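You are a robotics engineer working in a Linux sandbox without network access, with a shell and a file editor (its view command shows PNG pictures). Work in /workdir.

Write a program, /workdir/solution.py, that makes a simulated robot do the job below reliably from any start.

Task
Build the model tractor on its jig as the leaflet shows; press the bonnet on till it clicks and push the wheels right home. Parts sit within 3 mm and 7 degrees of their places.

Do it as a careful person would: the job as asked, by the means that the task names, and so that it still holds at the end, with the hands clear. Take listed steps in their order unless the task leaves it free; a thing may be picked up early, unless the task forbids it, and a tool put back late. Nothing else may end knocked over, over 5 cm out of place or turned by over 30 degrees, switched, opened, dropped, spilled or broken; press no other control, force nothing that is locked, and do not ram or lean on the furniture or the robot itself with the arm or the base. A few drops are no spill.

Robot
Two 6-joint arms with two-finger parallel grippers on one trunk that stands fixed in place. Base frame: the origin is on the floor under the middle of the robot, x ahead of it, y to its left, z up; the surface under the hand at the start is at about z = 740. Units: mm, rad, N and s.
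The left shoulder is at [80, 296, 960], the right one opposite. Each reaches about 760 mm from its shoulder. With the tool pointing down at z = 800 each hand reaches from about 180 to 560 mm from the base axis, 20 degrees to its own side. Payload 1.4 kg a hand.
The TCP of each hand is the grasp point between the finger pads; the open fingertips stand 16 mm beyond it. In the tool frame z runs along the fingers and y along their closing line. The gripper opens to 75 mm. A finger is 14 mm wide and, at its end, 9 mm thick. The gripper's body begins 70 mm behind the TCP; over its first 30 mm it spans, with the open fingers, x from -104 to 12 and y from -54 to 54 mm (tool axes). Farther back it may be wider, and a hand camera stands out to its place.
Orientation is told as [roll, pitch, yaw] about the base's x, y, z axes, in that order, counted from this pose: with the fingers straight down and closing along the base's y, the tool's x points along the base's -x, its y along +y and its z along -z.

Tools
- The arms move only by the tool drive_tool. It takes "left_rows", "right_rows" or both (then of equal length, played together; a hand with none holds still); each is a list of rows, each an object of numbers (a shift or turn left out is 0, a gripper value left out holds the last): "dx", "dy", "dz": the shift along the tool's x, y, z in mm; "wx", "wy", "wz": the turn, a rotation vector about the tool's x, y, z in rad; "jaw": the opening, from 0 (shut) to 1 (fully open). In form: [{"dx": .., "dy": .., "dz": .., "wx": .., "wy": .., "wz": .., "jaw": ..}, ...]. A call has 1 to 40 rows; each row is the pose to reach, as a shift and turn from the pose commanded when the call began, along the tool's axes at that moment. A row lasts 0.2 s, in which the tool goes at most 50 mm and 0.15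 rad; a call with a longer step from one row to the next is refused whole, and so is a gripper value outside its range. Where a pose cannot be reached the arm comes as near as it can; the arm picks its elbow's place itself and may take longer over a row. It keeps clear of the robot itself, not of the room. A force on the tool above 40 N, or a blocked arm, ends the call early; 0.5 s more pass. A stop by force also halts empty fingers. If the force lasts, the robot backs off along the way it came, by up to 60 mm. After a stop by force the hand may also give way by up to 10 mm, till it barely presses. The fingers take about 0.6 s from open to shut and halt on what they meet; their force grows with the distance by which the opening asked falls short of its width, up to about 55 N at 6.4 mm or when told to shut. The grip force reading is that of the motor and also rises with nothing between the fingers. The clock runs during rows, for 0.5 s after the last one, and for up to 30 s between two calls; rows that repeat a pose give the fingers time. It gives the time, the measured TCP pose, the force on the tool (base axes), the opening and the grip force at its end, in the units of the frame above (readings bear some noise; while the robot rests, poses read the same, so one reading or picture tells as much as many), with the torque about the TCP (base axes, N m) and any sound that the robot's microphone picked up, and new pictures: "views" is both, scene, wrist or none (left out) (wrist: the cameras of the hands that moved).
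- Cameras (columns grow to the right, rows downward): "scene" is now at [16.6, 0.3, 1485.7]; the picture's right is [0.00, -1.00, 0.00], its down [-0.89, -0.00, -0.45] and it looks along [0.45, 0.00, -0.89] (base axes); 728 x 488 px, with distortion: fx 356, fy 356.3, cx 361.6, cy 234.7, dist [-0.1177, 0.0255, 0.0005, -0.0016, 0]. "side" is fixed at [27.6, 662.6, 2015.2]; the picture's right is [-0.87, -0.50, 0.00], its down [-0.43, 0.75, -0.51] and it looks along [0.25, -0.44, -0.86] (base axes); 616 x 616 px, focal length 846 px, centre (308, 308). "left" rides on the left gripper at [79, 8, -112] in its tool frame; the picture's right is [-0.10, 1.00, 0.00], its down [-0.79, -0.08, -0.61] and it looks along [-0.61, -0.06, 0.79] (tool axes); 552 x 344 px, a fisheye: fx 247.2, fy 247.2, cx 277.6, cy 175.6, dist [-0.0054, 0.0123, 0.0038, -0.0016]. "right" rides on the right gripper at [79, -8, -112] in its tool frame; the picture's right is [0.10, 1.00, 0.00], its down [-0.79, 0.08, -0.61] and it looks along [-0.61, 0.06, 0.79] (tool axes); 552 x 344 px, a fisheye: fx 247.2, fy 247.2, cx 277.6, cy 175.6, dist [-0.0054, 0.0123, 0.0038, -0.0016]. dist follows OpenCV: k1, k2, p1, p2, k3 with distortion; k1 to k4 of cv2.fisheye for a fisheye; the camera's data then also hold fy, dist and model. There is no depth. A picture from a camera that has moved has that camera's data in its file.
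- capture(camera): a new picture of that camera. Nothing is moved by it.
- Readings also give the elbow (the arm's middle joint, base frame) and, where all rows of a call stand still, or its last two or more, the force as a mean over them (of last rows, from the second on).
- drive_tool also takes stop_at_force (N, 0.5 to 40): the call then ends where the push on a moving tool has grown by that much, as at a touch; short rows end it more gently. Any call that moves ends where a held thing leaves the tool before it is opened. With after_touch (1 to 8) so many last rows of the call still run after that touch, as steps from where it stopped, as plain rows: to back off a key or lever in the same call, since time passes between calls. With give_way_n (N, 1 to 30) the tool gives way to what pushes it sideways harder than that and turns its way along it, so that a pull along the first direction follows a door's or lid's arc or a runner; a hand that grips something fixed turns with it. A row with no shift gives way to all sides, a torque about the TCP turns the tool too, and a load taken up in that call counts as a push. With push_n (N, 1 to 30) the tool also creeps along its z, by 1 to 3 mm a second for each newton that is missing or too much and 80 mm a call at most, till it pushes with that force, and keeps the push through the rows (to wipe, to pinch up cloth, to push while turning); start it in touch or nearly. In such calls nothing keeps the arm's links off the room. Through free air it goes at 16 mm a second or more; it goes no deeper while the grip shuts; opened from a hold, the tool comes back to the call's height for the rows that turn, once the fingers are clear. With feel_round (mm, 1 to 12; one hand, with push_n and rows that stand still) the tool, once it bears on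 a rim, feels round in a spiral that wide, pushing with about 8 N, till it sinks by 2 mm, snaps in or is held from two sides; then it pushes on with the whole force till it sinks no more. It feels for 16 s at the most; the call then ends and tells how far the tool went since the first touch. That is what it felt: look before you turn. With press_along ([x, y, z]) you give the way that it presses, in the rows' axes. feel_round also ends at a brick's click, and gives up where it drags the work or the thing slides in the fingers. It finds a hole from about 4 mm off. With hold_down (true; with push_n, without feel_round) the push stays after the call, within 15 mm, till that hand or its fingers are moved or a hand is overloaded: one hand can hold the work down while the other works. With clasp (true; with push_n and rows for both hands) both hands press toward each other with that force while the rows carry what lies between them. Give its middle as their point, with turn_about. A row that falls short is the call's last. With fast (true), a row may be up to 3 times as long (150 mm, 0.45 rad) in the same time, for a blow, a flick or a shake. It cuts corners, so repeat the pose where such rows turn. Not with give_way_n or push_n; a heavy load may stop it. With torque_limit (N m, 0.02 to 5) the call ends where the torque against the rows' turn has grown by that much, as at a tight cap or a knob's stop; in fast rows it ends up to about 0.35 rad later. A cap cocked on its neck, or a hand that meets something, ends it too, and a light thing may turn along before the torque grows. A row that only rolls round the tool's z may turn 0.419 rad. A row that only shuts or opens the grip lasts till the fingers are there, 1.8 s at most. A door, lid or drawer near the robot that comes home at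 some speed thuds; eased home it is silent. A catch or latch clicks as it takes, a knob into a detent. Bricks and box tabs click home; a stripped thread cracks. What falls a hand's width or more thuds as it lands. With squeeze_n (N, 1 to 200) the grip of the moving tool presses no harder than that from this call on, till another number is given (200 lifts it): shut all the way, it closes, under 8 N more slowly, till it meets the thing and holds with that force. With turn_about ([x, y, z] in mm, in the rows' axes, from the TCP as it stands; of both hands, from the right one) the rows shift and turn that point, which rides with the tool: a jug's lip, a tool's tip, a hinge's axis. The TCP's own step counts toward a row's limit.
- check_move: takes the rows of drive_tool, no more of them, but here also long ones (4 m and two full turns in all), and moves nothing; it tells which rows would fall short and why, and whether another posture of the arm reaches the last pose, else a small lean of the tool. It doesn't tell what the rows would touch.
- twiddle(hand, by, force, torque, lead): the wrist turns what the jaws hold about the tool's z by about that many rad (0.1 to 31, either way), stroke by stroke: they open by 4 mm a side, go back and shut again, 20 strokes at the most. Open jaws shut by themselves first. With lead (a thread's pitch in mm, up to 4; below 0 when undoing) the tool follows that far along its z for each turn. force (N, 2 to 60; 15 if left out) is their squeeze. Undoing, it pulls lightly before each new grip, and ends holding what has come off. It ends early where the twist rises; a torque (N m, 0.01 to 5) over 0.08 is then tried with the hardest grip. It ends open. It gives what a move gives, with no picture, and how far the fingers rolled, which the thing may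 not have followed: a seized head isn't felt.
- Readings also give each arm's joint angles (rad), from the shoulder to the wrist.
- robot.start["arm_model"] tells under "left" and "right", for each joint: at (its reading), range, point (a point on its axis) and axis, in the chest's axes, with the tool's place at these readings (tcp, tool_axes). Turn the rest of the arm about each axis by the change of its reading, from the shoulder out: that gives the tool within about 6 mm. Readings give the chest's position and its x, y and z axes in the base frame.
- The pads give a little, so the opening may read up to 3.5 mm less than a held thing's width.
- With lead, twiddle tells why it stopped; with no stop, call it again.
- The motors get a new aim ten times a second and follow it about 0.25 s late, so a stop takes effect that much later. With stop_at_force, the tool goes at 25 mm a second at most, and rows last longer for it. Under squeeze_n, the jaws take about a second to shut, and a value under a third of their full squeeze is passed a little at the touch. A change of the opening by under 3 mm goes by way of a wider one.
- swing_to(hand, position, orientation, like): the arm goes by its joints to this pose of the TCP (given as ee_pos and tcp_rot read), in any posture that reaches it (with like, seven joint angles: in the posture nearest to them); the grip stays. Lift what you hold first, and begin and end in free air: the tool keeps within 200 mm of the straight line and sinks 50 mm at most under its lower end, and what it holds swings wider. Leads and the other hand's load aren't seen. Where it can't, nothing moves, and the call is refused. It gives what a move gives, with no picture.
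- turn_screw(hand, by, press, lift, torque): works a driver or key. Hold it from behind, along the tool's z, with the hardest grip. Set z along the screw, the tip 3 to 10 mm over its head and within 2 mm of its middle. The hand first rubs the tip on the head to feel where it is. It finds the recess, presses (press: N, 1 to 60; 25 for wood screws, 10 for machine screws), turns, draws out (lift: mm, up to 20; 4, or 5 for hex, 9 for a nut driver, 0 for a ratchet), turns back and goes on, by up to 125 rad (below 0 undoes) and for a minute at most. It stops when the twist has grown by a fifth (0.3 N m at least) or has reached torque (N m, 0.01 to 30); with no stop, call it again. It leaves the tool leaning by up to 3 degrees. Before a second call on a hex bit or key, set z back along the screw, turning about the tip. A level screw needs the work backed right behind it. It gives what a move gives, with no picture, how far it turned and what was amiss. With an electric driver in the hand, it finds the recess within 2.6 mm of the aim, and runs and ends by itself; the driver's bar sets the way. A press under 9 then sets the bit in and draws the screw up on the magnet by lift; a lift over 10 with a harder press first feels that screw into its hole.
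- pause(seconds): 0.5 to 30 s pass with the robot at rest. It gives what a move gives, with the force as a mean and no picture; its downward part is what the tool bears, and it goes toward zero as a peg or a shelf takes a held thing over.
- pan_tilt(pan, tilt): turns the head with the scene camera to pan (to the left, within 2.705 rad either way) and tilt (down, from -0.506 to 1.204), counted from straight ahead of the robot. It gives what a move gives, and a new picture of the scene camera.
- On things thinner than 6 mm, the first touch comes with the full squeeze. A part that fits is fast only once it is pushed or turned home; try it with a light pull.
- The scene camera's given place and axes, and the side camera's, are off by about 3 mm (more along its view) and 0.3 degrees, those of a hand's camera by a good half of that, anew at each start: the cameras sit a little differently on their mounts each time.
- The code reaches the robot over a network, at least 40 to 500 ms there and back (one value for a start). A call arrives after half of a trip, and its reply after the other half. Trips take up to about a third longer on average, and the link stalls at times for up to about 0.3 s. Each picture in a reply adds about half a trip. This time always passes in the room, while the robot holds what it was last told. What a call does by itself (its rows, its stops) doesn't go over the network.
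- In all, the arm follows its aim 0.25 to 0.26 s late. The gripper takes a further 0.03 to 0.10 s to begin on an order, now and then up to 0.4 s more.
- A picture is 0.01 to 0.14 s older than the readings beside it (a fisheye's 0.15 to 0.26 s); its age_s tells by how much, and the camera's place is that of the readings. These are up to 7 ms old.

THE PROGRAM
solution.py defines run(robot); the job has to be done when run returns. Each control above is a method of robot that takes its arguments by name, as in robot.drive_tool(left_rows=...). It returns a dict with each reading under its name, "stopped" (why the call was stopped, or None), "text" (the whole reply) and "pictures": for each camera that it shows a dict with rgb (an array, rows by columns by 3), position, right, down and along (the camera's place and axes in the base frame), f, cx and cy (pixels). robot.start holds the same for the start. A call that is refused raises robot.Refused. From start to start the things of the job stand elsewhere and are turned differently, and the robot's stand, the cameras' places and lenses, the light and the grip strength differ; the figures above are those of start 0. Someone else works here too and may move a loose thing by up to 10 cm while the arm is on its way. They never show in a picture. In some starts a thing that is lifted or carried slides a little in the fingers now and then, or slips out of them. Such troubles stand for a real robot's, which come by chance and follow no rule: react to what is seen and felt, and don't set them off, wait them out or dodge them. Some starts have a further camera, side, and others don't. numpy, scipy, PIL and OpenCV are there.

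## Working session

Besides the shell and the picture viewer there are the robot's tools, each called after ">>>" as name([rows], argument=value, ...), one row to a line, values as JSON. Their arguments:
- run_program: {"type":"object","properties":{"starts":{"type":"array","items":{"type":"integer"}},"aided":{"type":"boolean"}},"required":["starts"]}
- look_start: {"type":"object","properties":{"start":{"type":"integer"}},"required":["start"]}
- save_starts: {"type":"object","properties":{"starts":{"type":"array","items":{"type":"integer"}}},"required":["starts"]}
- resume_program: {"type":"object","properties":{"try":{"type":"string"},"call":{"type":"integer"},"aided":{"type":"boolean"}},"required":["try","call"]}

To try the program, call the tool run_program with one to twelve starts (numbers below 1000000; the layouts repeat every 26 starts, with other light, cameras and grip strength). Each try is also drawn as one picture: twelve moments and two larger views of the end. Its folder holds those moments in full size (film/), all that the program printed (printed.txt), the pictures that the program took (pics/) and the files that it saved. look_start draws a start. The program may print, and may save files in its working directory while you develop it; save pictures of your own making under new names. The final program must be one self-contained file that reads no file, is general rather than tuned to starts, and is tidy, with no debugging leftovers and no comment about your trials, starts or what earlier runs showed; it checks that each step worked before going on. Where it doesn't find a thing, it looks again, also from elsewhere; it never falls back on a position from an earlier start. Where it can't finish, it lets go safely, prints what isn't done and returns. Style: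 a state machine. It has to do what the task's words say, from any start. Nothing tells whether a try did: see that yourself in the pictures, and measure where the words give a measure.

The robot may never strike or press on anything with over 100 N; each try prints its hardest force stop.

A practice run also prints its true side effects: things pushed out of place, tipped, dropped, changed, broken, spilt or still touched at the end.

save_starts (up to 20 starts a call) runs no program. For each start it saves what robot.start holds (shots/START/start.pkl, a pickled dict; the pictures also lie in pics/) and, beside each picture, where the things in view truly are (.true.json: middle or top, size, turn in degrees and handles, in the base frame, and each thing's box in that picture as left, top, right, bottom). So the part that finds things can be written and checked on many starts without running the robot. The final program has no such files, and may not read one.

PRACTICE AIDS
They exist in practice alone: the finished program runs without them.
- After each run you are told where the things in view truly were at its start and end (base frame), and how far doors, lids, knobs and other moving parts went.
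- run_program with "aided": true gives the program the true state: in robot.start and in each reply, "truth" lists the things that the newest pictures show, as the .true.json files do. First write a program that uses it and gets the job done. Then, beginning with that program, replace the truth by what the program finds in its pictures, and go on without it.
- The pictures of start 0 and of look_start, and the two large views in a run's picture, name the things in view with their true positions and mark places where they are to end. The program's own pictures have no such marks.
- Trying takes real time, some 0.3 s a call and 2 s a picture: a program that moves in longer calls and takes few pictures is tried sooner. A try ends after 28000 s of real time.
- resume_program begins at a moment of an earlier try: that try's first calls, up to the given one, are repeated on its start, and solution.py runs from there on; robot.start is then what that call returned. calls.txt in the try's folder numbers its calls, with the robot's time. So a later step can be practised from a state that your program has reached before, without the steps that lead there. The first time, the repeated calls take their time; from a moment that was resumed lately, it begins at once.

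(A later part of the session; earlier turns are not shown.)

```bash
cd /workdir && cat src/40_shape.py src/45_models.py src/50_sight.py src/55_world.py
```

```text
# ----------------------------------------------------------------------------------------------
# Shapes: unions of painted convex solids, with their edges, surfaces and distance fields
# ----------------------------------------------------------------------------------------------
def box(xs, ys, zs, paint):
    return [(np.array([(x, y, z) for x in xs for y in ys for z in zs], float), paint)]


def pm(half, middle=0.0):
    return middle - half, middle + half


def rod(axis, middle, radius, ends, paint, sides=20):
    """A cylinder (or cone, with two radii) along axis 0, 1 or 2; middle gives the two other coordinates."""
    a = (np.arange(sides) + 0.5) * 2 * np.pi / sides
    radii = np.broadcast_to(radius, 2) * (1 + 3.3 / sides ** 2)
    rings = [np.insert(middle + r * np.stack([np.cos(a), np.sin(a)], 1), axis, end, 1) for r, end in zip(radii, ends)]
    return [(np.vstack(rings), paint)]


def prism(axis, outline, ends, paint):
    return [(np.vstack([np.insert(np.array(outline, float), axis, end, 1) for end in ends]), paint)]


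def loft(sections, paint):
    """Solids between neighbouring sections, each a list of points."""
    return [(np.array([*a, *b], float), paint) for a, b in zip(sections, sections[1:])]


def pocket(x, y, half_x, half_y, wall, zs, paint):
    """Four walls round an opening."""
    walls = []
    for s in (-1, 1):
        walls += box((x + s * half_x, x + s * (half_x + wall)), pm(half_y + wall, y), zs, paint)
        walls += box(pm(half_x, x), (y + s * half_y, y + s * (half_y + wall)), zs, paint)
    return walls


def moved(solids, T):
    return [(apply(T, v), paint) for v, paint in solids]


def both_sides(solids, axis=0):
    return solids + [(v * (1 - 2 * np.eye(3)[axis]), paint) for v, paint in solids]


class Shape:
    def __init__(self, solids, spacing=1.6):
        self.solids, self.spacing = solids, spacing
        self.paints = [paint for _, paint in solids]
        self.verts = np.vstack([v for v, _ in solids])
        self.lo, self.hi = self.verts.min(0), self.verts.max(0)
        self.middle = (self.lo + self.hi) / 2
        self.radius = np.linalg.norm(self.verts - self.middle, axis=1).max()
        planes, self.creases, self.faces, first = [], [], [], 0
        for i, (v, _) in enumerate(solids):
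            hull = ConvexHull(v)
            same = np.abs(hull.equations[:, None] - hull.equations).max(-1) < 1e-4
            face = same.argmax(1)
            planes.append(hull.equations[np.unique(face)])
            for t, others in enumerate(hull.neighbors):
                for o in others[(others > t) & (face[others] != face[t])]:
                    a, b = np.intersect1d(hull.simplices[t], hull.simplices[o]) + first
                    self.creases.append((a, b, hull.equations[t, :3], hull.equations[o, :3], i))
            for f in np.unique(face):
                n, ring = hull.equations[f, :3], np.unique(hull.simplices[face == f])
                d = v[ring] - v[ring].mean(0)
                self.faces.append((ring[np.argsort(angle_about(n, d[0], d))] + first, n, i))
            first += len(v)
        self.starts = np.cumsum([0] + [len(p) for p in planes[:-1]])
        self.planes = np.vstack(planes).astype(np.float32)

    def depths(self, pts):
        """How far each point lies outside each solid."""
        return np.maximum.reduceat(self.planes[:, :3] @ pts.T.astype(np.float32) + self.planes[:, 3:], self.starts).T

    def hits(self, eye, dirs):
        """For rays from one point: the multiple of each direction at which it enters the shape, and the solid."""
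        reach, solid = np.full(len(dirs), np.inf), np.zeros(len(dirs), int)
        u = unit(dirs)
        off = self.middle - eye
        close = np.nonzero(off @ off - (u @ off) ** 2 < self.radius ** 2)[0]
        out = (self.planes[:, :3] @ eye + self.planes[:, 3]).astype(np.float32)[:, None]
        for i in range(0, len(close), 1500):
            some = close[i:i + 1500]
            rate = self.planes[:, :3] @ dirs[some].T.astype(np.float32)
            rate[np.abs(rate) < 1e-9] = 1e-9
            t = -out / rate
            enter = np.maximum.reduceat(np.where(rate < 0, t, -np.inf), self.starts)
            leave = np.minimum.reduceat(np.where(rate > 0, t, np.inf), self.starts)
            enter[(enter > leave) | (enter < 0)] = np.inf
            reach[some], solid[some] = enter.min(0), enter.argmin(0)
        return reach, solid

    @cached_property
    def edges(self):
        """Points on the edges that can show: place, direction, the two faces' normals, sharpness and solid."""
        rows = []
        for a, b, n1, n2, i in self.creases:
            count = max(1, round(size(self.verts[a] - self.verts[b]) / self.spacing))
            rows += [(a, b, i, (k + 0.5) / count, *n1, *n2) for k in range(count)]
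        rows = np.array(rows)
        (a, b, solid), share, n1, n2 = rows[:, :3].T.astype(int), rows[:, 3:4], rows[:, 4:7], rows[:, 7:]
        p = self.verts[a] * (1 - share) + self.verts[b] * share
        kind = np.unique(self.paints, return_inverse=True)[1]
        cosine = (n1 * n2).sum(1, keepdims=True)
        over1, over2 = unit(n1 - cosine * n2), unit(n2 - cosine * n1)
        beside = [self.depths(p + 0.3 * d - 0.15 * n) for d, n in ((over1, n2), (over2, n1))]
        alike = (kind[solid][:, None] == kind) & (solid[:, None] != np.arange(len(kind)))
        seam = (beside[0] < 0) & alike, (beside[1] < 0) & alike
        covered = (self.depths(p + 0.25 * unit(n1 + n2)) < 0).any(1)
        buried = (self.depths(p + 0.1 * (n1 - over1)) < 0).any(1) & (self.depths(p + 0.1 * (n2 - over2)) < 0).any(1)
        keep = ~buried & (covered | ~(seam[0].any(1) | seam[1].any(1)))
        return SimpleNamespace(p=p[keep], t=unit(self.verts[b] - self.verts[a])[keep], n1=n1[keep], n2=n2[keep],
                               sharp=cosine[keep, 0] < 0.75, solid=solid[keep], ends=(a[keep], b[keep], share[keep]))

    @cached_property
    def corners(self):
        return self.verts[ConvexHull(self.verts).vertices]

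    @cached_property
    def skin(self):
        """Points spread over the outer surface."""
        pts = [self.verts]
        step = max(3.0, self.radius / 12)
        for a, b, *_ in self.creases:
            pts.append(np.linspace(self.verts[a], self.verts[b], 2 + int(size(self.verts[a] - self.verts[b]) / step)))
        for ring, _, _ in self.faces:
            rim, middle = self.verts[ring], self.verts[ring].mean(0)
            rim = np.vstack([np.linspace(a, b, 2 + int(size(a - b) / step)) for a, b in zip(rim, np.roll(rim, 1, 0))])
            pts += [middle + k * (rim - middle) for k in np.arange(0, 1, step / np.abs(rim - middle).max())]
        pts = np.vstack(pts)
        pts = pts[np.unique(np.round(pts / step), axis=0, return_index=True)[1]]
        return pts[self.depths(pts).min(1) > -0.5]

    @cached_property
    def field(self):
        step = max(1.0, self.radius / 60)
        origin = self.lo - FIELD_RANGE
        count = np.ceil((self.hi - self.lo + 2 * FIELD_RANGE) / step).astype(int) + 1
        depth = np.full(count, 9.0, np.float32)
        for (v, _), planes in zip(self.solids, np.split(self.planes, self.starts[1:])):
            lo, hi = (np.round((c - origin) / step).astype(int) for c in (v.min(0) - 3 * step, v.max(0) + 4 * step))
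            x, y, z = np.ix_(*[(origin[i] + step * np.arange(lo[i], hi[i])).astype(np.float32) for i in range(3)])
            d = reduce(np.maximum, (a * x + b * y + c * z + e for a, b, c, e in planes))
            part = depth[lo[0]:hi[0], lo[1]:hi[1], lo[2]:hi[2]]
            np.minimum(part, d, out=part)
        outer = ndimage.distance_transform_edt(depth > 0.6 * step) * step
        return origin, step, np.where(depth < 2 * step, depth, outer).astype(np.float32)

    def outside(self, pts):
        """Distance of points (in the shape's frame) from the box round it."""
        return size(np.maximum(np.maximum(self.lo - pts, pts - self.hi), 0))

    def nearness(self, poses, pts, limit):
        """For each pose of a set of points, its least distance from the shape, up to a limit."""
        origin, step, values = self.field
        M = (np.dstack([poses[:, :3, :3], poses[:, :3, 3] - self.middle]) / step).astype(np.float32)
        at = M @ np.vstack([pts.T, np.ones(len(pts))]).astype(np.float32)
        half = ((self.hi - self.middle + limit) / step).astype(np.float32)
        i, j = np.nonzero((np.abs(at[:, 0]) < half[0]) & (np.abs(at[:, 1]) < half[1]) & (np.abs(at[:, 2]) < half[2]))
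        least = np.full(len(poses), limit)
        if len(i):
            d = ndimage.map_coordinates(values, (at[i, :, j] + (self.middle - origin) / step).T, order=1, mode='nearest')
            first = np.nonzero(np.diff(i, prepend=-1))[0]
            least[i[first]] = np.minimum(np.minimum.reduceat(d, first), limit)
        return least
# ----------------------------------------------------------------------------------------------
# Models (mm). The chassis lies in the board frame; each part has its axes as on the tractor.
# ----------------------------------------------------------------------------------------------
TABLE_Z = -10.0
MIRROR_Y = np.diag([1.0, -1.0, 1.0, 1.0])

CHASSIS = Shape(
    box(pm(14.9), (10.2, 93.7), (38.4, 45.4), 'grey') + box(pm(14.8), (-75.6, 10.2), (38.4, 63.3), 'grey')
    + box(pm(14.85), (-0.6, 8.7), (63.3, 85.6), 'grey') + box(pm(33.7), pm(4.7, 70.05), (27.6, 37.4), 'grey')
    + pocket(0, 80.9, 12.9, 7.0, 1.5, (45.4, 51.5), 'grey') + pocket(0, 39.8, 12.1, 25.2, 1.5, (45.4, 50.6), 'grey')
    + pocket(0, -56, 7.8, 7.8, 1.6, (63.3, 72.6), 'grey') + box(pm(6.8), (-93.9, -75.6), (39.5, 42.7), 'black')
    + rod(2, (0, -16), 4.7, (63.3, 93.7), 'black', 12) + rod(2, (0, -16), 2.8, (93.7, 105.2), 'black', 12)
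    + both_sides(box((14.8, 35.7), pm(11.6, -55), (41.7, 58.4), 'grey')
                 + pocket(28, -55, 2.45, 9.5, 2.2, (58.4, 68.6), 'grey')
                 + box((14.8, 31.8), (-42.6, -4.1), (41.5, 43.5), 'black')
                 + rod(0, (-55, 49.7), 3.5, (35.7, 60), 'steel', 12)
                 + rod(0, (70, 31.7), 2.4, (33.7, 50.1), 'steel', 12)), 2.5)
JIG = Shape(box(pm(11.9), (94.7, 100.8), (0, 43.8), 'wood') + box(pm(14), (44.1, 58), (0, 38), 'wood')
            + box(pm(14), (-70, -50), (0, 38), 'wood')
            + both_sides(box((15.5, 20.9), (44.1, 58), (0, 43.7), 'wood')
                         + box((15.5, 20.9), (-1.8, 7.9), (0, 43.6), 'wood')
                         + box((8.1, 17.8), (-82.9, -76.6), (0, 47.8), 'wood')), 3)
HOLDERS = {'exhaust': [(55, 160, 0)], 'front wheel': [(135, -135, 24.2), (135, -230, 24.2)],
           'rear wheel': [(-80, -190, 41), (20, -250, 41)]}
FIXTURES = [(JIG, pose()), (Shape(rod(2, (0, 0), 7.7, (0, 7.6), 'wood', 12)), pose(HOLDERS['exhaust'][0]))]
FIXTURES += [(Shape(pocket(0, 0, *half, 4, (0, height), 'wood')), pose((x, y, 0)))
             for half, height, places in (((2.7, 9.8), 8, [(145, 110, 0), (145, 5, 0)]),
                                          ((7.5, 16), 5.5, HOLDERS['front wheel']),
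                                          ((12, 27.5), 6, HOLDERS['rear wheel'])) for x, y, _ in places]


def bonnet_solids():
    roof = [(s * x, z) for x, z in ((18.1, 15.7), (15.4, 19.3), (9, 21.6), (3, 22.3)) for s in (-1, 1)]
    top = [(x, y, z) for x, z in roof for y in (-45.9, 42.3)] + [(x, 46.1, 9.9 + 0.37 * z) for x, z in roof]
    top += [(x, y, 14.7) for x in pm(18.1) for y in (-45.9, 46.1)]
    return ([(np.array(top), 'red')] + both_sides(box((16.4, 18.1), (-45.9, 46.1), (0, 14.7), 'red'))
            + box(pm(16.4), (44.1, 46.1), (4.2, 14.7), 'red') + rod(2, (0, -28.8), 3.2, (21.5, 23.7), 'steel', 12)
            + rod(2, (0, 17.1), 6.4, (21.5, 31.6), 'black', 16) + rod(2, (0, 17.1), 3.3, (30, 31.62), 'hole', 12))


def steering_solids():
    a, b = np.arange(21) * np.pi / 10, (np.arange(6) + 0.5) * np.pi / 3
    r, z = 16.0 + 1.25 * np.cos(b), 9.7 + 1.25 * np.sin(b)
    return (rod(2, (0, 0), 6.3, (0, 11.75), 'black', 16) + rod(2, (0, 0), 3.3, (-0.02, 11.77), 'hole', 12)
            + loft([np.stack([r * np.cos(t), r * np.sin(t), z], 1) for t in a], 'black'))


def mudguard_solids():
    def arc(radius):
        a = np.linspace(-0.7, 0.7, 9)
        return np.stack([radius * np.sin(a), radius * np.cos(a) - 9], 1)

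    roof = [[(x, *p) for x in (-1.8, 16.6) for p in pair] for pair in zip(arc(47.3), arc(49.55))]
    return (box(pm(1.85), pm(8.85), (0, 10.4), 'red') + loft(roof, 'red')
            + prism(0, [(-11.9, 10.4), (11.9, 10.4), *arc(48.5)], pm(1.75), 'red'))


def wheel_solids(radius, half, rim, boss, boss_half, bore):
    return (rod(0, (0, 0), radius, pm(half), 'black', 28) + rod(0, (0, 0), rim, pm(half + 0.2), 'cream', 24)
            + rod(0, (0, 0), boss, pm(boss_half), 'cream', 12) + rod(0, (0, 0), bore, pm(boss_half + 0.02), 'hole', 12))


SHAPES = {
    'chassis': CHASSIS,
    'radiator': Shape(box(pm(11.9), pm(5.85), (0, 39.4), 'black') + box(pm(10), pm(5.87), (8, 37), 'grille')),
    'engine': Shape(box(pm(10.9), pm(23.8), (0, 21.2), 'green') + box(pm(6.7), pm(21), (21.2, 30.2), 'steel')),
    'bonnet': Shape(bonnet_solids(), 2),
    'exhaust': Shape(rod(2, (0, 0), 2.9, (0, 9.7), 'steel', 12) + rod(2, (0, 0), 5.8, (9.7, 33.4), 'steel', 16)
                     + rod(2, (0, 0), 2.35, (33.4, 51.7), 'black', 12), 1.2),
    'seat': Shape(box(pm(6.85), pm(6.85), (0, 15.3), 'black') + box(pm(13.55), (-12.3, 11.7), (15.3, 18.3), 'yellow')
                  + prism(0, [(-13.7, 18.3), (-9.4, 18.3), (-14.5, 36.5), (-9.4, 36.7)], pm(13.3), 'yellow')),
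    'steering wheel': Shape(steering_solids()),
    'mudguard': Shape(mudguard_solids()),
    'front wheel': Shape(wheel_solids(23.1, 5.75, 15.3, 7.3, 6.45, 3.1)),
    'rear wheel': Shape(wheel_solids(41.2, 10.05, 26.7, 7.5, 10.9, 4.1), 2.5),
}

FINGER_SOLIDS = loft([[(x, y, z) for x in (back, 5.9) for y in (inner, outer)] for z, back, inner, outer in (
    (14.5, -5.4, -0.1, 2.4), (2.4, -17, 0, 4.25), (-17.6, -34.2, 1.1, 8.9), (-34.6, -50, 2.2, 16.7),
    (-55.6, -76, 4.1, 24.5), (-64, -76, 4.1, 24.5))], 'robot')
PALM_SOLIDS = (box((-104, 8), pm(47), (-100, -63), 'robot') + rod(2, (-44, 0), 30, (-200, -100), 'robot', 8)
               + box((-102, -70), pm(30), (-114, -100), 'robot'))
FINGER = Shape(FINGER_SOLIDS + box((-102, -76), (4, 25), (-64, -54), 'robot'), 2.5)
PALM = Shape(PALM_SOLIDS)
FINGER_HULL = Shape(FINGER.solids + box(pm(7), (0, 9), (-20, 16), 'robot'))
PALM_HULL = Shape(PALM_SOLIDS + box((-10, 62), pm(14), (-122, -104), 'robot')
                  + box((62, 102), pm(24), (-136, -94), 'robot'))
LIMB = Shape([(46 * unit(box(pm(1), pm(1), pm(1), '')[0][0].tolist() + [*np.eye(3), *-np.eye(3)]), 'robot')])


def finger_poses(tool, opening):
    finger = pose(np.multiply.outer(opening, EY / 2))
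    return [tool @ finger, tool @ MIRROR_Y @ finger]
# ----------------------------------------------------------------------------------------------
# Fitting a shape's edges to pictures. A body is a pair of a shape and its pose.
# ----------------------------------------------------------------------------------------------
def reach_along(bodies, eye, dirs):
    """How far each ray from the eye gets before it meets one of the bodies."""
    reach = np.full(len(dirs), np.inf)
    for shape, T in bodies:
        reach = np.minimum(reach, shape.hits(apply(inv(T), eye), dirs @ T[:3, :3])[0])
    return reach


def in_frame(lens, pts, border):
    """Pixels of points given in camera axes, and whether the picture holds them."""
    uv = lens.project(pts)
    inside = (uv > border).all(-1) & (uv < (lens.width - border, lens.height - border)).all(-1) & (pts[..., 2] > 0)
    return uv, inside & (size(uv - lens.c) < (268 - border if lens.fisheye else 380))


class View:
    """A picture, the pose of its camera, and the bodies of the robot as they were then."""

    def __init__(self, picture, cam, robot, trust=1.0):
        self.rgb, self.lens, self.cam, self.robot, self.trust = picture['rgb'], Lens(picture), cam, robot, trust
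        self.eye = cam[:3, 3]

    def pixels(self, pts, border=4):
        return in_frame(self.lens, apply(inv(self.cam), pts), border)

    def sees(self, pts, others):
        d = pts - self.eye
        return self.pixels(pts)[1] & (reach_along([*self.robot, *others], self.eye, unit(d)) > size(d) - 1)

    def steps(self, uv, normals, span):
        """Places (px along each normal) and strengths of the steps in colour near some pixels."""
        ts = np.arange(-span - 1, span + 1.01, 0.5)
        at = uv[:, None] + normals[:, None] * ts[:, None]
        along = (normals[:, ::-1] * [0.8, -0.8])[:, None]
        lo = np.maximum(at.min((0, 1)).astype(int) - 4, 0)
        hi = at.max((0, 1)).astype(int) + 5
        patch = 14 * np.sqrt(self.rgb[lo[1]:hi[1], lo[0]:hi[0]].astype(np.float32) + 25)
        profile = sum(cv2.remap(patch, (at + k * along - lo).astype(np.float32), None, cv2.INTER_CUBIC,
                                borderMode=cv2.BORDER_REPLICATE) for k in (-1, 0, 1)) / 3
        slope = size(profile[:, 2:] - profile[:, :-2])
        before, here, after = slope[:, :-2], slope[:, 1:-1], slope[:, 2:]
        places = ts[2:-2] + 0.25 * (before - after) / np.minimum(before - 2 * here + after, -1e-6)
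        return places, np.where((here > before) & (here >= after), here, 0)

    def edge_terms(self, shape, T, others, width):
        """For the edges that show: misses (px), slopes for a nudge of the pose, support (0 to 1) and lengths."""
        edges, eye = shape.edges, apply(inv(T), self.eye)
        d = edges.p - eye
        a, b = (edges.n1 * unit(d)).sum(1), (edges.n2 * unit(d)).sum(1)
        some = np.nonzero((a * b < 0) | (edges.sharp & (np.maximum(a, b) < -0.12)))[0]
        some = some[self.sees(apply(T, edges.p[some]), others)]
        some = some[shape.hits(eye, unit(d[some]))[0] > size(d[some]) - 0.8]
        if len(some) < 4:
            return np.zeros(0), np.zeros((0, 6)), np.zeros(0), np.zeros(0)
        pts = apply(T, edges.p[some])
        uv = self.pixels(pts)[0]
        slopes = np.stack([self.pixels(pts + 0.01 * e)[0] - uv for e in np.eye(3)], -1) * 100
        along = np.einsum('nij,nj->ni', slopes, edges.t[some] @ T[:3, :3].T)
        normals = unit(along)[:, ::-1] * [1, -1]
        places, strengths = self.steps(uv, normals, int(np.ceil(2.5 * width)))
        odds = np.clip((strengths - 3.5) / 24, 0, 1) * np.exp(-0.5 * np.minimum((places / width) ** 2, 50))
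        total = odds.sum(1)
        J = np.einsum('ni,nij->nj', normals, slopes)
        return ((odds * places).sum(1) / (total + 1e-9), np.hstack([J, np.cross(pts - T[:3, 3], J)]),
                total / (total + 0.15), np.minimum(size(along) * shape.spacing / 2, 1))


def leeway(shift, degrees):
    """The information that stands for so much doubt about a pose."""
    return np.diag(np.r_[np.broadcast_to(shift, 3), deg(np.broadcast_to(degrees, 3))] ** -2.0)


def fit_edges(shape, guess, views, others, prior, widths=(2.5, 1.8, 1.3, 1.0, 0.8, 0.8), start=None):
    """The pose near a guess that suits the views, with its covariance and the share of its edges found."""
    T = guess if start is None else start
    for width in widths:
        H, pull, found, length = prior.copy(), prior @ gap(T, guess), 0.0, 1e-9
        for view in views:
            misses, J, support, lengths = view.edge_terms(shape, T, others, width)
            weighted = J.T * support * lengths * view.trust / (2 * width ** 2)
            H, pull = H + weighted @ J, pull + weighted @ misses
            found, length = found + support @ lengths, length + lengths.sum()
        T = nudged(T, 1.4 * np.linalg.solve(H, pull))
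    return SimpleNamespace(pose=T, doubt=np.linalg.inv(H), share=found / length, length=length)
# ----------------------------------------------------------------------------------------------
# The things of the job, and the room that they leave to the arms
# ----------------------------------------------------------------------------------------------
class Thing:
    """A part: at a place of its own, or held by a hand (then grip is its pose in the tool's frame)."""

    def __init__(self, kind, place=None):
        self.kind, self.shape, self.place = kind, SHAPES[kind], place
        self.hand = self.grip = self.slot = None

    @property
    def pose(self):
        return self.hand.tool @ self.grip if self.hand else self.place

    @property
    def body(self):
        return self.shape, self.pose


def ground_distance(pts):
    beyond = np.maximum(MAT_LO - 2 - pts[..., :2], pts[..., :2] - MAT_HI - 2).max(-1)
    return np.minimum(pts[..., 2] - TABLE_Z, np.maximum(beyond, pts[..., 2]))


def furniture_distance(pts, board):
    """From the leaflet, which stands behind the board, and from the robot's own deck."""
    x, y, z = np.moveaxis(pts, -1, 0)
    leaflet = np.maximum(np.maximum(216 + 0.344 * z - 0.94 * x, np.abs(y) - 212), z - 255)
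    x, y, z = np.moveaxis(pts @ board[:3, :3].T + board[:3, 3], -1, 0)
    return np.minimum(leaflet, np.maximum(np.maximum(x - 160, np.abs(y) - 420), z - 893))


class Obstacles:
    """Bodies at rest, to be kept clear of."""

    def __init__(self, bodies):
        self.shapes = [shape for shape, _ in bodies]
        self.inverses = inv(np.array([T for _, T in bodies]))
        self.middles = np.array([apply(T, shape.middle) for shape, T in bodies])
        self.lo, self.hi, self.radii = (np.array([getattr(shape, key) for shape in self.shapes])[:, None]
                                        for key in ('lo', 'hi', 'radius'))

    def distance(self, moving, limit=FIELD_RANGE, rough=False):
        """The least distance, up to a limit, for each pose of the moving bodies; rough: of corners only."""
        least = np.full(len(moving[0][1]), limit)
        for shape, poses in moving:
            middles = apply(self.inverses, apply(poses, shape.middle))
            near = size(np.maximum(np.maximum(self.lo - middles, middles - self.hi), 0)) < shape.radius + limit
            if near.any():
                near &= shape.outside(apply(inv(poses), self.middles)).T < self.radii + limit
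            for i in np.nonzero(near.any(1))[0]:
                other, close = self.shapes[i], np.nonzero(near[i] & (least > -2))[0]
                ours, theirs = (shape.corners, other.corners) if rough else (shape.skin, other.skin)
                for first in range(0, len(close), 200):
                    some = close[first:first + 200]
                    there = self.inverses[i] @ poses[some]
                    least[some] = np.minimum.reduce([least[some], other.nearness(there, ours, limit),
                                                     shape.nearness(inv(there), theirs, limit)])
        return least


def hand_bodies(tools, opening, finger=FINGER_HULL, palm=PALM_HULL):
    return [(finger, T) for T in finger_poses(tools, opening)] + [(palm, tools)]


def corners(bodies):
    return np.concatenate([apply(T, shape.corners) for shape, T in bodies], -2)
```

```bash
cd /workdir && cat src/60_arm.py src/65_cell.py src/70_plan.py
```

```text
# ----------------------------------------------------------------------------------------------
# One arm. Its joints are soft and have friction and backlash, so a command has to lead the wanted
# angle by a lag that depends on the way that the joint goes. "Links" are angles past the backlash.
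# ----------------------------------------------------------------------------------------------
FULL_OPENING = 75.0


class Setback(Exception):
    """A step could not be done as planned."""


def effort(change):
    """About how far (mm) the hand sweeps in a change of the joint angles."""
    return size(change * (450, 450, 380, 230, 200, 110))


class Arm:
    FRICTION = np.array([9.0, 21.0, 16.0, 17.0, 15.0, 15.0]) * 1e-3
    SAG = np.array([0.0, -3.0, -5.0, 1.0, 0.0, 0.0]) * 1e-3
    STIFFNESS = np.array([80.0, 80.0, 80.0, 15.0, 6.0, 5.0]) * 1e3

    def __init__(self, start, side):
        self.side, self.sign = side, 1 if side == 'left' else -1
        self.chain = Chain(start, side)
        self.command = read_pose(start, side)
        self.mount = self.read_mount = inv(self.command) @ camera_pose(start['pictures'][side])
        self.lens = Lens(start['pictures'][side])
        self.home = self.chain.ik(pose((230, 480 * self.sign, 1000), spin(EZ, 45 * self.sign)[:3, :3] @ TOOL_DOWN))[0]
        self.calibration = Calibration(self.chain, self.mount, pose())
        self.q = self.chain.ik(self.command)[0]
        self.slack, self.trail = np.zeros(6), [self.home]
        self.lags = np.array([self.SAG, self.SAG + self.FRICTION, self.SAG - self.FRICTION])
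        self.opening = start[side + '_gripper_width']

    @property
    def links(self):
        return self.q - self.calibration.backlash * self.slack

    @property
    def tool(self):
        return self.tool_at(self.links)

    def tool_at(self, links):
        return self.calibration.camera(links, 0)[0] @ inv(self.mount)

    def limbs(self, links=None):
        """Balls that stand for the forearm and the wrist."""
        points = self.chain.frames(self.links if links is None else links)[2]
        elbow, wrist, hand = (apply(self.calibration.from_base, points[..., i, :]) for i in (2, 3, 4))
        return [(LIMB, pose(p)) for p in [elbow + k * (wrist - elbow) for k in (0, 0.25, 0.5, 0.75, 1)] + [hand]]

    def links_for(self, tools, rounds=3):
        """Link angles for true tool poses in the board frame, and their margins (rad)."""
        links, margin = self.chain.ik(inv(self.calibration.from_base) @ tools)
        links, margin, tools = links.reshape(-1, 6), np.reshape(margin, -1), np.asarray(tools)
        near = np.nonzero(margin > -0.15)[0]
        for _ in range(rounds if len(near) else 0):
            error = self.chain.fk(links[near]) @ inv(self.tool_at(links[near]))
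            links[near], margin[near] = self.chain.ik(error @ tools.reshape(-1, 4, 4)[near])
        return links.reshape(tools.shape[:-2] + (6,)), margin.reshape(tools.shape[:-2])

    def read(self, reply, passed=()):
        """Takes in a reading; passed holds the link angles that the arm was led through."""
        q = self.chain.ik(read_pose(reply, self.side))[0]
        self.opening = reply[self.side + '_gripper_width']
        if len(passed):
            steps = np.diff([self.links, *passed], axis=0)
            for step in steps * (np.abs(steps) > 1e-3):
                self.slack = np.clip(self.slack + step / 0.006, -1, 1)
        self.q = q

    def lead(self, ways):
        """By how much the command has to lead joints that go up (1), down (-1) or stay (0)."""
        return self.lags[ways, np.arange(6)]

    def led(self, path):
        """Commands that lead the joints along a path of link angles."""
        ways = [np.zeros(6, int)]
        for step in np.diff([self.links, *path], axis=0):
            ways.append(np.where(np.abs(step) > 3e-4, np.sign(step), ways[-1]).astype(int))
        return path + self.lead(np.array(ways[1:]))

    def learn_lags(self, ways):
        lag = self.chain.ik(self.command)[0] - self.links
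        self.lags[ways, np.arange(6)] += 0.6 * np.clip(lag - self.lead(ways), -0.02, 0.02)

    def bearing(self, point, force):
        """What the commands need on top for the tool to press with a force (N) at a point."""
        _, axes, points = self.chain.frames(self.links)
        to_base = inv(self.calibration.from_base)
        return np.cross(axes, apply(to_base, point) - points) @ (to_base[:3, :3] @ force) / self.STIFFNESS


class Stroke:
    """A short straight move after a run-up of every joint. It ends alike each time, despite their friction."""

    RUN_UP = np.array([16.0, 25.0, 25.0, 30.0, 30.0, 30.0]) * 1e-3

    def __init__(self, arm, goal, way_out, length):
        line, margin = arm.links_for(shifted(goal, np.outer(np.linspace(length, 0, round(length / 5.3) + 1), way_out)))
        if margin.min() < 0.03:
            raise Setback(f'the {arm.side} hand is at the end of its reach')
        self.arm, self.goal, self.ways = arm, goal, np.where(line[-1] > line[0], 1, -1)
        run_up = -self.ways * np.maximum(self.RUN_UP - np.abs(line[-1] - line[0]), 0)
        self.start, self.path = line[0], np.vstack([line[0] + np.outer((1, 1, 0.6, 0.2), run_up), line, line[-1], line[-1]])
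        self.lags = arm.lead(np.outer([-1, -1] + [1] * (len(self.path) - 2), self.ways))

    def rows(self, aim):
        """Link angles and commands, first for the way back to the start, then for the stroke to end at the aim."""
        change = np.diff(self.arm.links_for(np.array([self.goal, aim]))[0], axis=0)
        links, start = self.arm.links, self.start + change[0]
        back = np.linspace(links, start, 2 + int(apart(*self.arm.chain.fk([links, start]))[0] / 6))[1:]
        return np.vstack([back, self.path + change]), np.vstack([self.arm.led(back), self.path + self.lags + change])


def paced(arm, path, step):
    """Link angles for rows along a path, at most step mm (or a matching turn) each, slowing at the end."""
    path = np.array([arm.links, *path])
    path = np.vstack([np.linspace(a, b, 1 + int(np.abs(a - b).max() / 0.05), endpoint=False)
                      for a, b in zip(path, path[1:])] + [path[-1]])
    tools = arm.chain.fk(path)
    distance, angle = apart(tools[:-1], tools[1:])
    gone = np.r_[0, np.cumsum(np.maximum(distance, 6 * angle) / step + 1e-9)]
    share = np.linspace(0, 1, int(1.3 * gone[-1]) + 3)[1:]
    share = 0.4 * share + 0.6 * share ** 2 * (3 - 2 * share)
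    return np.stack([np.interp(share * gone[-1], gone, column) for column in path.T], 1)


def as_rows(start, poses):
    steps = inv(start) @ np.array(poses)
    return [dict(zip(('dx', 'dy', 'dz', 'wx', 'wy', 'wz'), map(float, row)))
            for row in np.hstack([steps[:, :3, 3], turn_of(steps)])]


def within_row_limits(start, poses):
    out = []
    for T in poses:
        d = gap(start, T)
        count = int(max(size(d[:3]) / 46, size(d[3:]) / 0.14)) + 1
        out += [nudged(start, d * (i + 1) / count) for i in range(count)]
        start = T
    return out
# ----------------------------------------------------------------------------------------------
# The robot among the things: moves that keep clear of them, and looks at them
# ----------------------------------------------------------------------------------------------
def between(A, B, step):
    """Poses on the straight way from A (left out) to B."""
    distance, angle = apart(A, B)
    count = int(max(distance, 3 * angle) / step) + 1
    return nudged(A, np.outer(np.arange(1, count + 1) / count, gap(A, B)))


class Cell:
    def __init__(self, robot):
        self.robot, self.random = robot, np.random.default_rng(1)
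        self.arms = [Arm(robot.start, side) for side in ('left', 'right')]
        self.head = list(robot.start['head pan, tilt'])
        self.chassis = Thing('chassis', pose())
        self.things, self.views = [self.chassis], []
        self.set_board(pose((420, 0, 750)))

    def set_board(self, board):
        self.board = board
        for arm in self.arms:
            arm.calibration.from_base = inv(board)

    def other(self, arm):
        return self.arms[arm is self.arms[0]]

    def thing(self, kind):
        return next(thing for thing in self.things if thing.kind == kind)

    def held_by(self, arm):
        return next((thing for thing in self.things if thing.hand is arm), None)

    def bodies(self, *left_out):
        return FIXTURES + [thing.body for thing in self.things if thing not in left_out and thing.pose is not None]

    def robot_bodies(self, *arms):
        return [body for arm in arms for body in hand_bodies(arm.tool, arm.opening, FINGER, PALM) + arm.limbs()]

    # -- room to move ---------------------------------------------------------------------------
    def obstacles(self, arm, more=()):
        other = self.other(arm)
        return Obstacles([*self.bodies(self.held_by(arm)), *hand_bodies(other.tool, other.opening), *other.limbs(), *more])

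    def clearance(self, arm, links, obstacles, rough=False):
        tools, held = arm.tool_at(links), self.held_by(arm)
        moving = hand_bodies(tools, arm.opening) + arm.limbs(links) + ([(held.shape, tools @ held.grip)] if held else [])
        pts = corners(moving)
        return np.minimum(np.minimum(ground_distance(pts), furniture_distance(pts, self.board)).min(-1),
                          obstacles.distance(moving, rough=rough))

    def vias(self, arm, ends):
        """Postures above and behind the ends of a move, toward home, and some at random."""
        tools = arm.tool_at(ends)
        near, margin = arm.links_for(np.concatenate([shifted(tools, EZ * d) for d in (25, 60, 110)]
                                                    + [backed(tools, d) for d in (30, 80, 150)]), 1)
        folded = [ends + share * (arm.home - ends) * (0, 1, 1, 1, 0, 0) for share in (0.15, 0.3, 0.6, 1.0)]
        drawn = ends[0] + self.random.random((30, 6)) * (ends[1] - ends[0])
        drawn += self.random.random((30, 1)) * (arm.home - drawn) + self.random.normal(0, 0.2, (30, 6))
        return np.clip(np.vstack([near[margin > 0.04], *folded, arm.home, *arm.trail, drawn]),
                       arm.chain.lo + 0.04, arm.chain.hi - 0.04)

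    def route(self, arm, goal):
        """Link angles to pass on a clear way to the goal, or None."""
        ends, obstacles = np.array([arm.links, goal]), self.obstacles(arm)
        room = self.clearance(arm, ends, obstacles) * 0.8 - 1.5

        def clear(links, rough):
            need = np.minimum((room + effort(links[:, None] - ends) / 6).min(1), FIELD_RANGE - 2)
            return self.clearance(arm, links, obstacles, rough) >= need

        @lru_cache(None)
        def passable(a, b):
            links = np.linspace(nodes[a], nodes[b], 2 + int(lengths[a, b] / 14))
            return clear(links[1::2], True).all() and clear(links, False).all()

        vias = self.vias(arm, ends)
        nodes = np.vstack([ends, vias[clear(vias, True)]])
        lengths = effort(nodes[:, None] - nodes) + 20
        for _ in range(70):
            onward, path = shortest_path(lengths, indices=1, return_predecessors=True)[1], [0]
            if onward[0] < 0:
                break
            while path[-1] != 1:
                path.append(onward[path[-1]])
            blocked = next((edge for edge in zip(path, path[1:]) if not passable(*sorted(edge))), None)
            if blocked is None:
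                return list(nodes[path[1:]])
            lengths[blocked] = lengths[blocked[::-1]] = np.inf
        return None

    # -- moves ----------------------------------------------------------------------------------
    def drive(self, arm, commands, passed=(), opening=None):
        """Plays commanded poses; passed holds the link angles that they are to bring about."""
        commands = within_row_limits(arm.command, commands)
        while commands:
            now, commands = commands[:40], commands[40:]
            rows = as_rows(arm.command, now)
            if opening is not None:
                rows[0]['jaw'] = float(np.clip(opening / FULL_OPENING, 0, 1))
            reply = self.robot.drive_tool(**{arm.side + '_rows': rows})
            arm.command = now[-1]
            if reply['stopped']:
                break
        for each in self.arms:
            each.read(reply, passed if each is arm and not reply['stopped'] else ())
        if reply['stopped']:
            arm.command = read_pose(reply, arm.side)
            raise Setback(f"the {arm.side} hand was {reply['stopped']}")
        return reply

    def follow(self, arm, path, step, rest=2, opening=None):
        path = paced(arm, path, step)
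        commands = arm.chain.fk(arm.led(path))
        return self.drive(arm, [*commands] + [commands[-1]] * rest, path, opening)

    def travel(self, arm, goal, opening=None, way=None):
        way = way or self.route(arm, goal)
        if way is None:
            raise Setback(f'the {arm.side} hand has no clear way')
        arm.trail = arm.trail[-10:] + [arm.links, *way[:-1]]
        self.follow(arm, way, 32, opening=opening)

    def slide(self, arm, tool, step=7):
        """A straight move of the tool."""
        links, margin = arm.links_for(between(arm.tool, tool, 6))
        if margin.min() < 0.01:
            raise Setback(f'the {arm.side} hand is at the end of its reach')
        return self.follow(arm, links, step)

    def strike(self, stroke, aim):
        path, commands = stroke.rows(aim)
        return self.drive(stroke.arm, stroke.arm.chain.fk(commands), path)

    def press(self, arm, tool, point, force):
        """A straight move of the tool, at whose end it presses with a force."""
        path = paced(arm, arm.links_for(between(arm.tool, tool, 6))[0], 5)
        path = np.vstack([path, [path[-1]] * 5])
        share = np.clip(np.arange(len(path)) - len(path) + 7, 0, 4) / 4
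        return self.drive(arm, arm.chain.fk(arm.led(path) + np.outer(share, arm.bearing(point, force))), path)

    def ease(self, arm):
        """Takes the load off the joints."""
        now, slack = arm.chain.ik(arm.command)[0], arm.links + arm.SAG
        return self.drive(arm, arm.chain.fk(np.linspace(now, slack, 3)[1:]))

    def set_jaws(self, arm, opening):
        return self.drive(arm, [arm.command], opening=opening)

    def park(self, *arms):
        """Takes arms home, in an order that leaves each a way."""
        arms = [arm for arm in arms if effort(arm.links - arm.home) > 30]
        while arms:
            arm, way = next(((arm, way) for arm in arms for way in [self.route(arm, arm.home)] if way), (arms[0], None))
            self.travel(arm, arm.home, way=way)
            arms.remove(arm)

    # -- looks ----------------------------------------------------------------------------------
    def look(self, arm):
        picture = self.robot.capture(camera=arm.side)['pictures'][arm.side]
        calibration = arm.calibration
        arm.q = arm.chain.ik(camera_pose(picture) @ inv(arm.read_mount))[0]
        guess, spread = calibration.camera(arm.q, arm.slack)[0], calibration.spread(arm.q, arm.slack)
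        located = locate_camera(picture['rgb'], Lens(picture), guess, spread)
        if located:
            calibration.learn(arm.q, arm.slack, *located)
        view = View(picture, calibration.camera(arm.q, arm.slack)[0], self.robot_bodies(*self.arms),
                    1.0 if located else 0.05)
        view.arm = arm
        self.views = self.views[-59:] + [view]
        return view

    def viewpoints(self, arm, target, near, far, count=2500):
        """Link angles and camera poses, at random, that show a point above the fingers."""
        draw = self.random.uniform
        toward = apply(self.board, target) - arm.chain.points[0]
        R = (spin(EZ, np.degrees(np.arctan2(toward[1], toward[0])) + draw(-20, 20, count))
             @ spin(EY, draw(-65, 10, count)) @ spin(EX, draw(-50, 50, count)) @ spin(EZ, draw(-115, 115, count)))
        cams = inv(self.board) @ R @ pose(R=TOOL_DOWN) @ arm.mount
        rays = arm.lens.rays(np.stack([draw(100, 455, count), draw(50, 120, count)], 1))
        cams[:, :3, 3] = target - (cams[:, :3, :3] @ rays[..., None])[..., 0] * draw(near, far, (count, 1))
        tools = cams @ inv(arm.mount)
        lowest = 35 if len(arm.calibration.samples) > 1 else 140
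        good = (arm.chain.ik(self.board @ tools)[1] > 0.15) & (tools[:, 2, 3] > lowest) & (cams[:, 2, 3] > 70)
        if not good.any():
            return np.zeros((0, 6)), cams[good]
        links, margin = arm.links_for(tools[good], 1)
        return links[margin > 0.1], cams[good][margin > 0.1]

    def go_to_see(self, arms, pts, hidden_by, price, near=150, far=270, keep_off=()):
        """Takes one of the arms to where some points show best; price rates the directions of view."""
        target, choices = pts.mean(0), []
        for arm in arms:
            links, cams = self.viewpoints(arm, target, near, far)
            sight = target - cams[:, :3, 3]
            marks = in_frame(arm.lens, apply(inv(cams), MAT_MARKS), 10)
            mat = (marks[1] & (marks[0][..., 1] < 170) & (size(MAT_MARKS - cams[:, None, :3, 3]) < 380)).sum(1)
            costs = (price(unit(sight)) + size(sight) / 100 + effort(links - arm.links) / 1200
                     + np.maximum(12 - mat, 0) / 4)
            best, obstacles = np.argsort(costs), self.obstacles(arm, keep_off)
            for rough, kept in ((True, 40), (False, 25)):
                best = best[self.clearance(arm, links[best], obstacles, rough) > 18][:kept] if len(best) else best
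            bodies = hidden_by + self.robot_bodies(self.other(arm))
            for i in best:
                d = pts - cams[i, :3, 3]
                own = hand_bodies(cams[i] @ inv(arm.mount), arm.opening, FINGER, PALM)
                shown = in_frame(arm.lens, apply(inv(cams[i]), pts), 12)[1]
                shown &= reach_along(bodies + own, cams[i, :3, 3], unit(d)) > size(d) - 1
                choices.append((costs[i] + 4 * (1 - shown.mean()), arm, links[i]))
        for _, arm, links in sorted(choices, key=lambda choice: choice[0])[:8]:
            way = self.route(arm, links)
            if way:
                self.travel(arm, links, way=way)
                return arm
        raise Setback('no hand can look there')

    def look_from_head(self):
        """The head's picture, in the board frame."""
        picture = self.robot.capture(camera='scene')['pictures']['scene']
        return View(picture, inv(self.board) @ camera_pose(picture), self.robot_bodies(*self.arms), 0.05)
# ----------------------------------------------------------------------------------------------
# Grasps, and the order of grasps that takes a part from where it is to its slot
# ----------------------------------------------------------------------------------------------
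def slot(kind, place, depth, force=5.0, way_out=EZ, on='chassis'):
    """Where a part belongs on what carries it, how deep it goes in, the push for it, and the way that it comes out."""
    return SimpleNamespace(kind=kind, place=place, depth=depth, force=force, way_out=np.asarray(way_out, float), on=on,
                           tip=np.zeros(3))


SLOTS = [
    slot('engine', pose((0, 39.8, 45.9)), 4.9),
    slot('radiator', pose((0, 80.9, 45.9)), 5.8),
    slot('bonnet', pose((0, 44.5, 70.8)), 15, 14),
    slot('exhaust', pose((0, 17.1, 22.0)), 9.6, on='bonnet'),
    slot('seat', pose((0, -56, 63.7)), 9.0),
    slot('steering wheel', pose((0, -16, 93.9)), 11.3),
    *[slot('mudguard', spin(EZ, 90 - 90 * s, (28 * s, -55, 58.7)), 10.0) for s in (1, -1)],
    *[slot('front wheel', pose((41 * s, 70, 31.7)), 15.6, 8, s * EX) for s in (1, -1)],
    *[slot('rear wheel', pose((47.5 * s, -55, 49.7)), 23.4, 8, s * EX) for s in (1, -1)],
]


def turns_about(axis, count):
    return spin(axis, np.arange(count) * 360 / count)


def wheel_turns():
    return np.concatenate([turns_about(EX, 24), turns_about(EX, 24) @ spin(EZ, 180)])


SYMMETRIES = {'engine': turns_about(EZ, 2), 'radiator': turns_about(EZ, 2), 'exhaust': turns_about(EZ, 24),
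              'steering wheel': turns_about(EZ, 24), 'front wheel': wheel_turns(), 'rear wheel': wheel_turns()}

# Where the pads may meet a part: the point between them, the closing line, the width, and a price.
PINCHES = {
    'engine': [((0, 0, 16), EX, 21.8, 0), ((0, 10, 16), EX, 21.8, 0.3), ((0, 0, 14), EY, 47.6, 0.2)],
    'radiator': [((0, 0, 29), EX, 23.8, 0), ((0, 0, 31), EY, 11.7, 0.2), ((0, 0, 20), EX, 23.8, 0.2)],
    'bonnet': [((0, y, 11), EX, 36.2, abs(y) / 50) for y in (0, -18, 18)],
    'exhaust': [((0, 0, 27), EX, 11.6, 0)],
    'seat': [((0, -7, 23), EX, 27.1, 0), ((0, -11.5, 31), EY, 4.8, 0.8), ((0, -1, 19), EY, 25.4, 1.0)],
    'steering wheel': [((0, 0, 9.7), EX, 34.5, 0)],
    'mudguard': [((7.4, 0, 28), EY, 63.8, 0), ((7.4, 0, 35), EX, 18.4, 0.2), ((10, 0, 39.2), EZ, 2.6, 0.2),
                 ((0, 0, 12), EX, 3.6, 0.3)],
    'front wheel': [((0, 0, 0), EY, 46.2, 0), ((0, 0, 16), EX, 11.9, 0.2)],
    'rear wheel': [((0, 0, 32), EX, 20.5, 0)],
}
BACK_OFF = 30.0
LIFT = 25.0


def symmetries(kind):
    return SYMMETRIES.get(kind, pose()[None])


def open_for(width):
    return np.minimum(width + 14, FULL_OPENING)


@lru_cache
def grasps(kind):
    """Tool poses in the part's frame that hold it, with their widths and prices."""
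    rows = []
    for point, line, width, price in PINCHES[kind]:
        for fingers in swung(line, deg(np.arange(0, 360, 10)), np.roll(line, 1)):
            for y in (line, -line):
                R = np.stack([np.cross(y, fingers), y, fingers], 1)
                rows += [(pose(point - depth * fingers, R), width, price + extra) for depth, extra in ((6, 0), (11, 0.4))]
    tools, widths, prices = map(np.array, zip(*rows))
    good = Obstacles([(SHAPES[kind], pose())]).distance(hand_bodies(tools, open_for(widths)), 6.0) > 3
    return SimpleNamespace(tools=tools[good], widths=widths[good], prices=prices[good])


def backed(tools, distance=BACK_OFF):
    return tools @ pose(-distance * EZ)


def shortfall(value, good, least):
    return np.where(value < least, np.inf, (np.maximum(good - value, 0) / (good - least)) ** 2)


class Choices:
    """What some grasps cost an arm with a part at one place, for each turn that leaves the part as it is.

    The prices begin as lower bounds; the room round the hand is checked only for grasps that are asked about."""

    def __init__(self, cell, arm, thing, place, way_out, some, overshoot=8.0):
        self.cell, self.arm, self.way_out, self.obstacles = cell, arm, way_out, Obstacles(cell.bodies(thing))
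        self.places = place @ symmetries(thing.kind)
        self.tools, self.openings = self.places[:, None] @ some.tools, open_for(some.widths)
        self.links, margin = arm.chain.ik(cell.board @ self.tools)
        self.prices, good = np.full(margin.shape, np.inf), np.nonzero(margin > 0.07)
        tools = self.tools[good]
        if len(tools):
            passed = np.stack([backed(tools), shifted(tools, way_out), shifted(tools, -overshoot * unit(way_out))])
            margin = np.minimum(margin[good], arm.chain.ik(cell.board @ passed)[1].min(0))
            ground = ground_distance(corners(hand_bodies(tools, self.openings[good[1]], FINGER, PALM))).min(-1)
            self.prices[good] = shortfall(margin, 0.2, 0.07) + shortfall(ground, 3.0, -0.5)
        self.exact = np.isinf(self.prices)

    @property
    def least(self):
        return self.prices.min(0)

    def best_place(self, grasp):
        return self.places[self.prices[:, grasp].argmin()]

    def check(self, which):
        """Makes the least price of these grasps exact; tells whether any was not."""
        turns = self.prices[:, which].argmin(0)
        turns, which = (index[~self.exact[turns, which]] for index in (turns, which))
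        if len(which) == 0:
            return False
        tools, openings, extra = self.tools[turns, which], self.openings[which], np.zeros(len(which))
        whole = corners(hand_bodies(tools, openings) + self.arm.limbs(self.links[turns, which]))
        extra += shortfall(furniture_distance(whole, self.cell.board).min(-1), 20, 6)
        for passed in (tools, backed(tools, BACK_OFF / 2), backed(tools), shifted(tools, self.way_out)):
            good = np.isfinite(extra)
            extra[good] += shortfall(self.obstacles.distance(hand_bodies(passed[good], openings[good]), 6.0), 6.0, 0.5) / 2
        self.prices[turns, which] += extra
        self.exact[turns, which] = True
        return True


def cheapest(prices, choices, count=1):
    """The grasps whose prices, with those of all the choices, are least; and these sums."""
    while True:
        total = prices + sum(choice.least for choice in choices)
        order = np.argsort(total)[:np.isfinite(total).sum()]
        if all(choice.exact[choice.prices[:, order[:count]].argmin(0), order[:count]].all() for choice in choices):
            return order[:count], total[order[:count]]
        for choice in choices:
            choice.check(order[:count + 30])


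class Planner:
    def __init__(self, cell):
        self.cell = cell

    def slot_pose(self, slot):
        base = self.cell.thing(slot.on).pose
        return base @ slot.place, base[:3, :3] @ slot.way_out

    def fitting(self, arm, thing, slot, some):
        place, way_out = self.slot_pose(slot)
        return Choices(self.cell, arm, thing, place, way_out * (slot.depth + 15), some, overshoot=20)

    def picking(self, arm, thing, place, some):
        return Choices(self.cell, arm, thing, place, EZ * LIFT, some)
```

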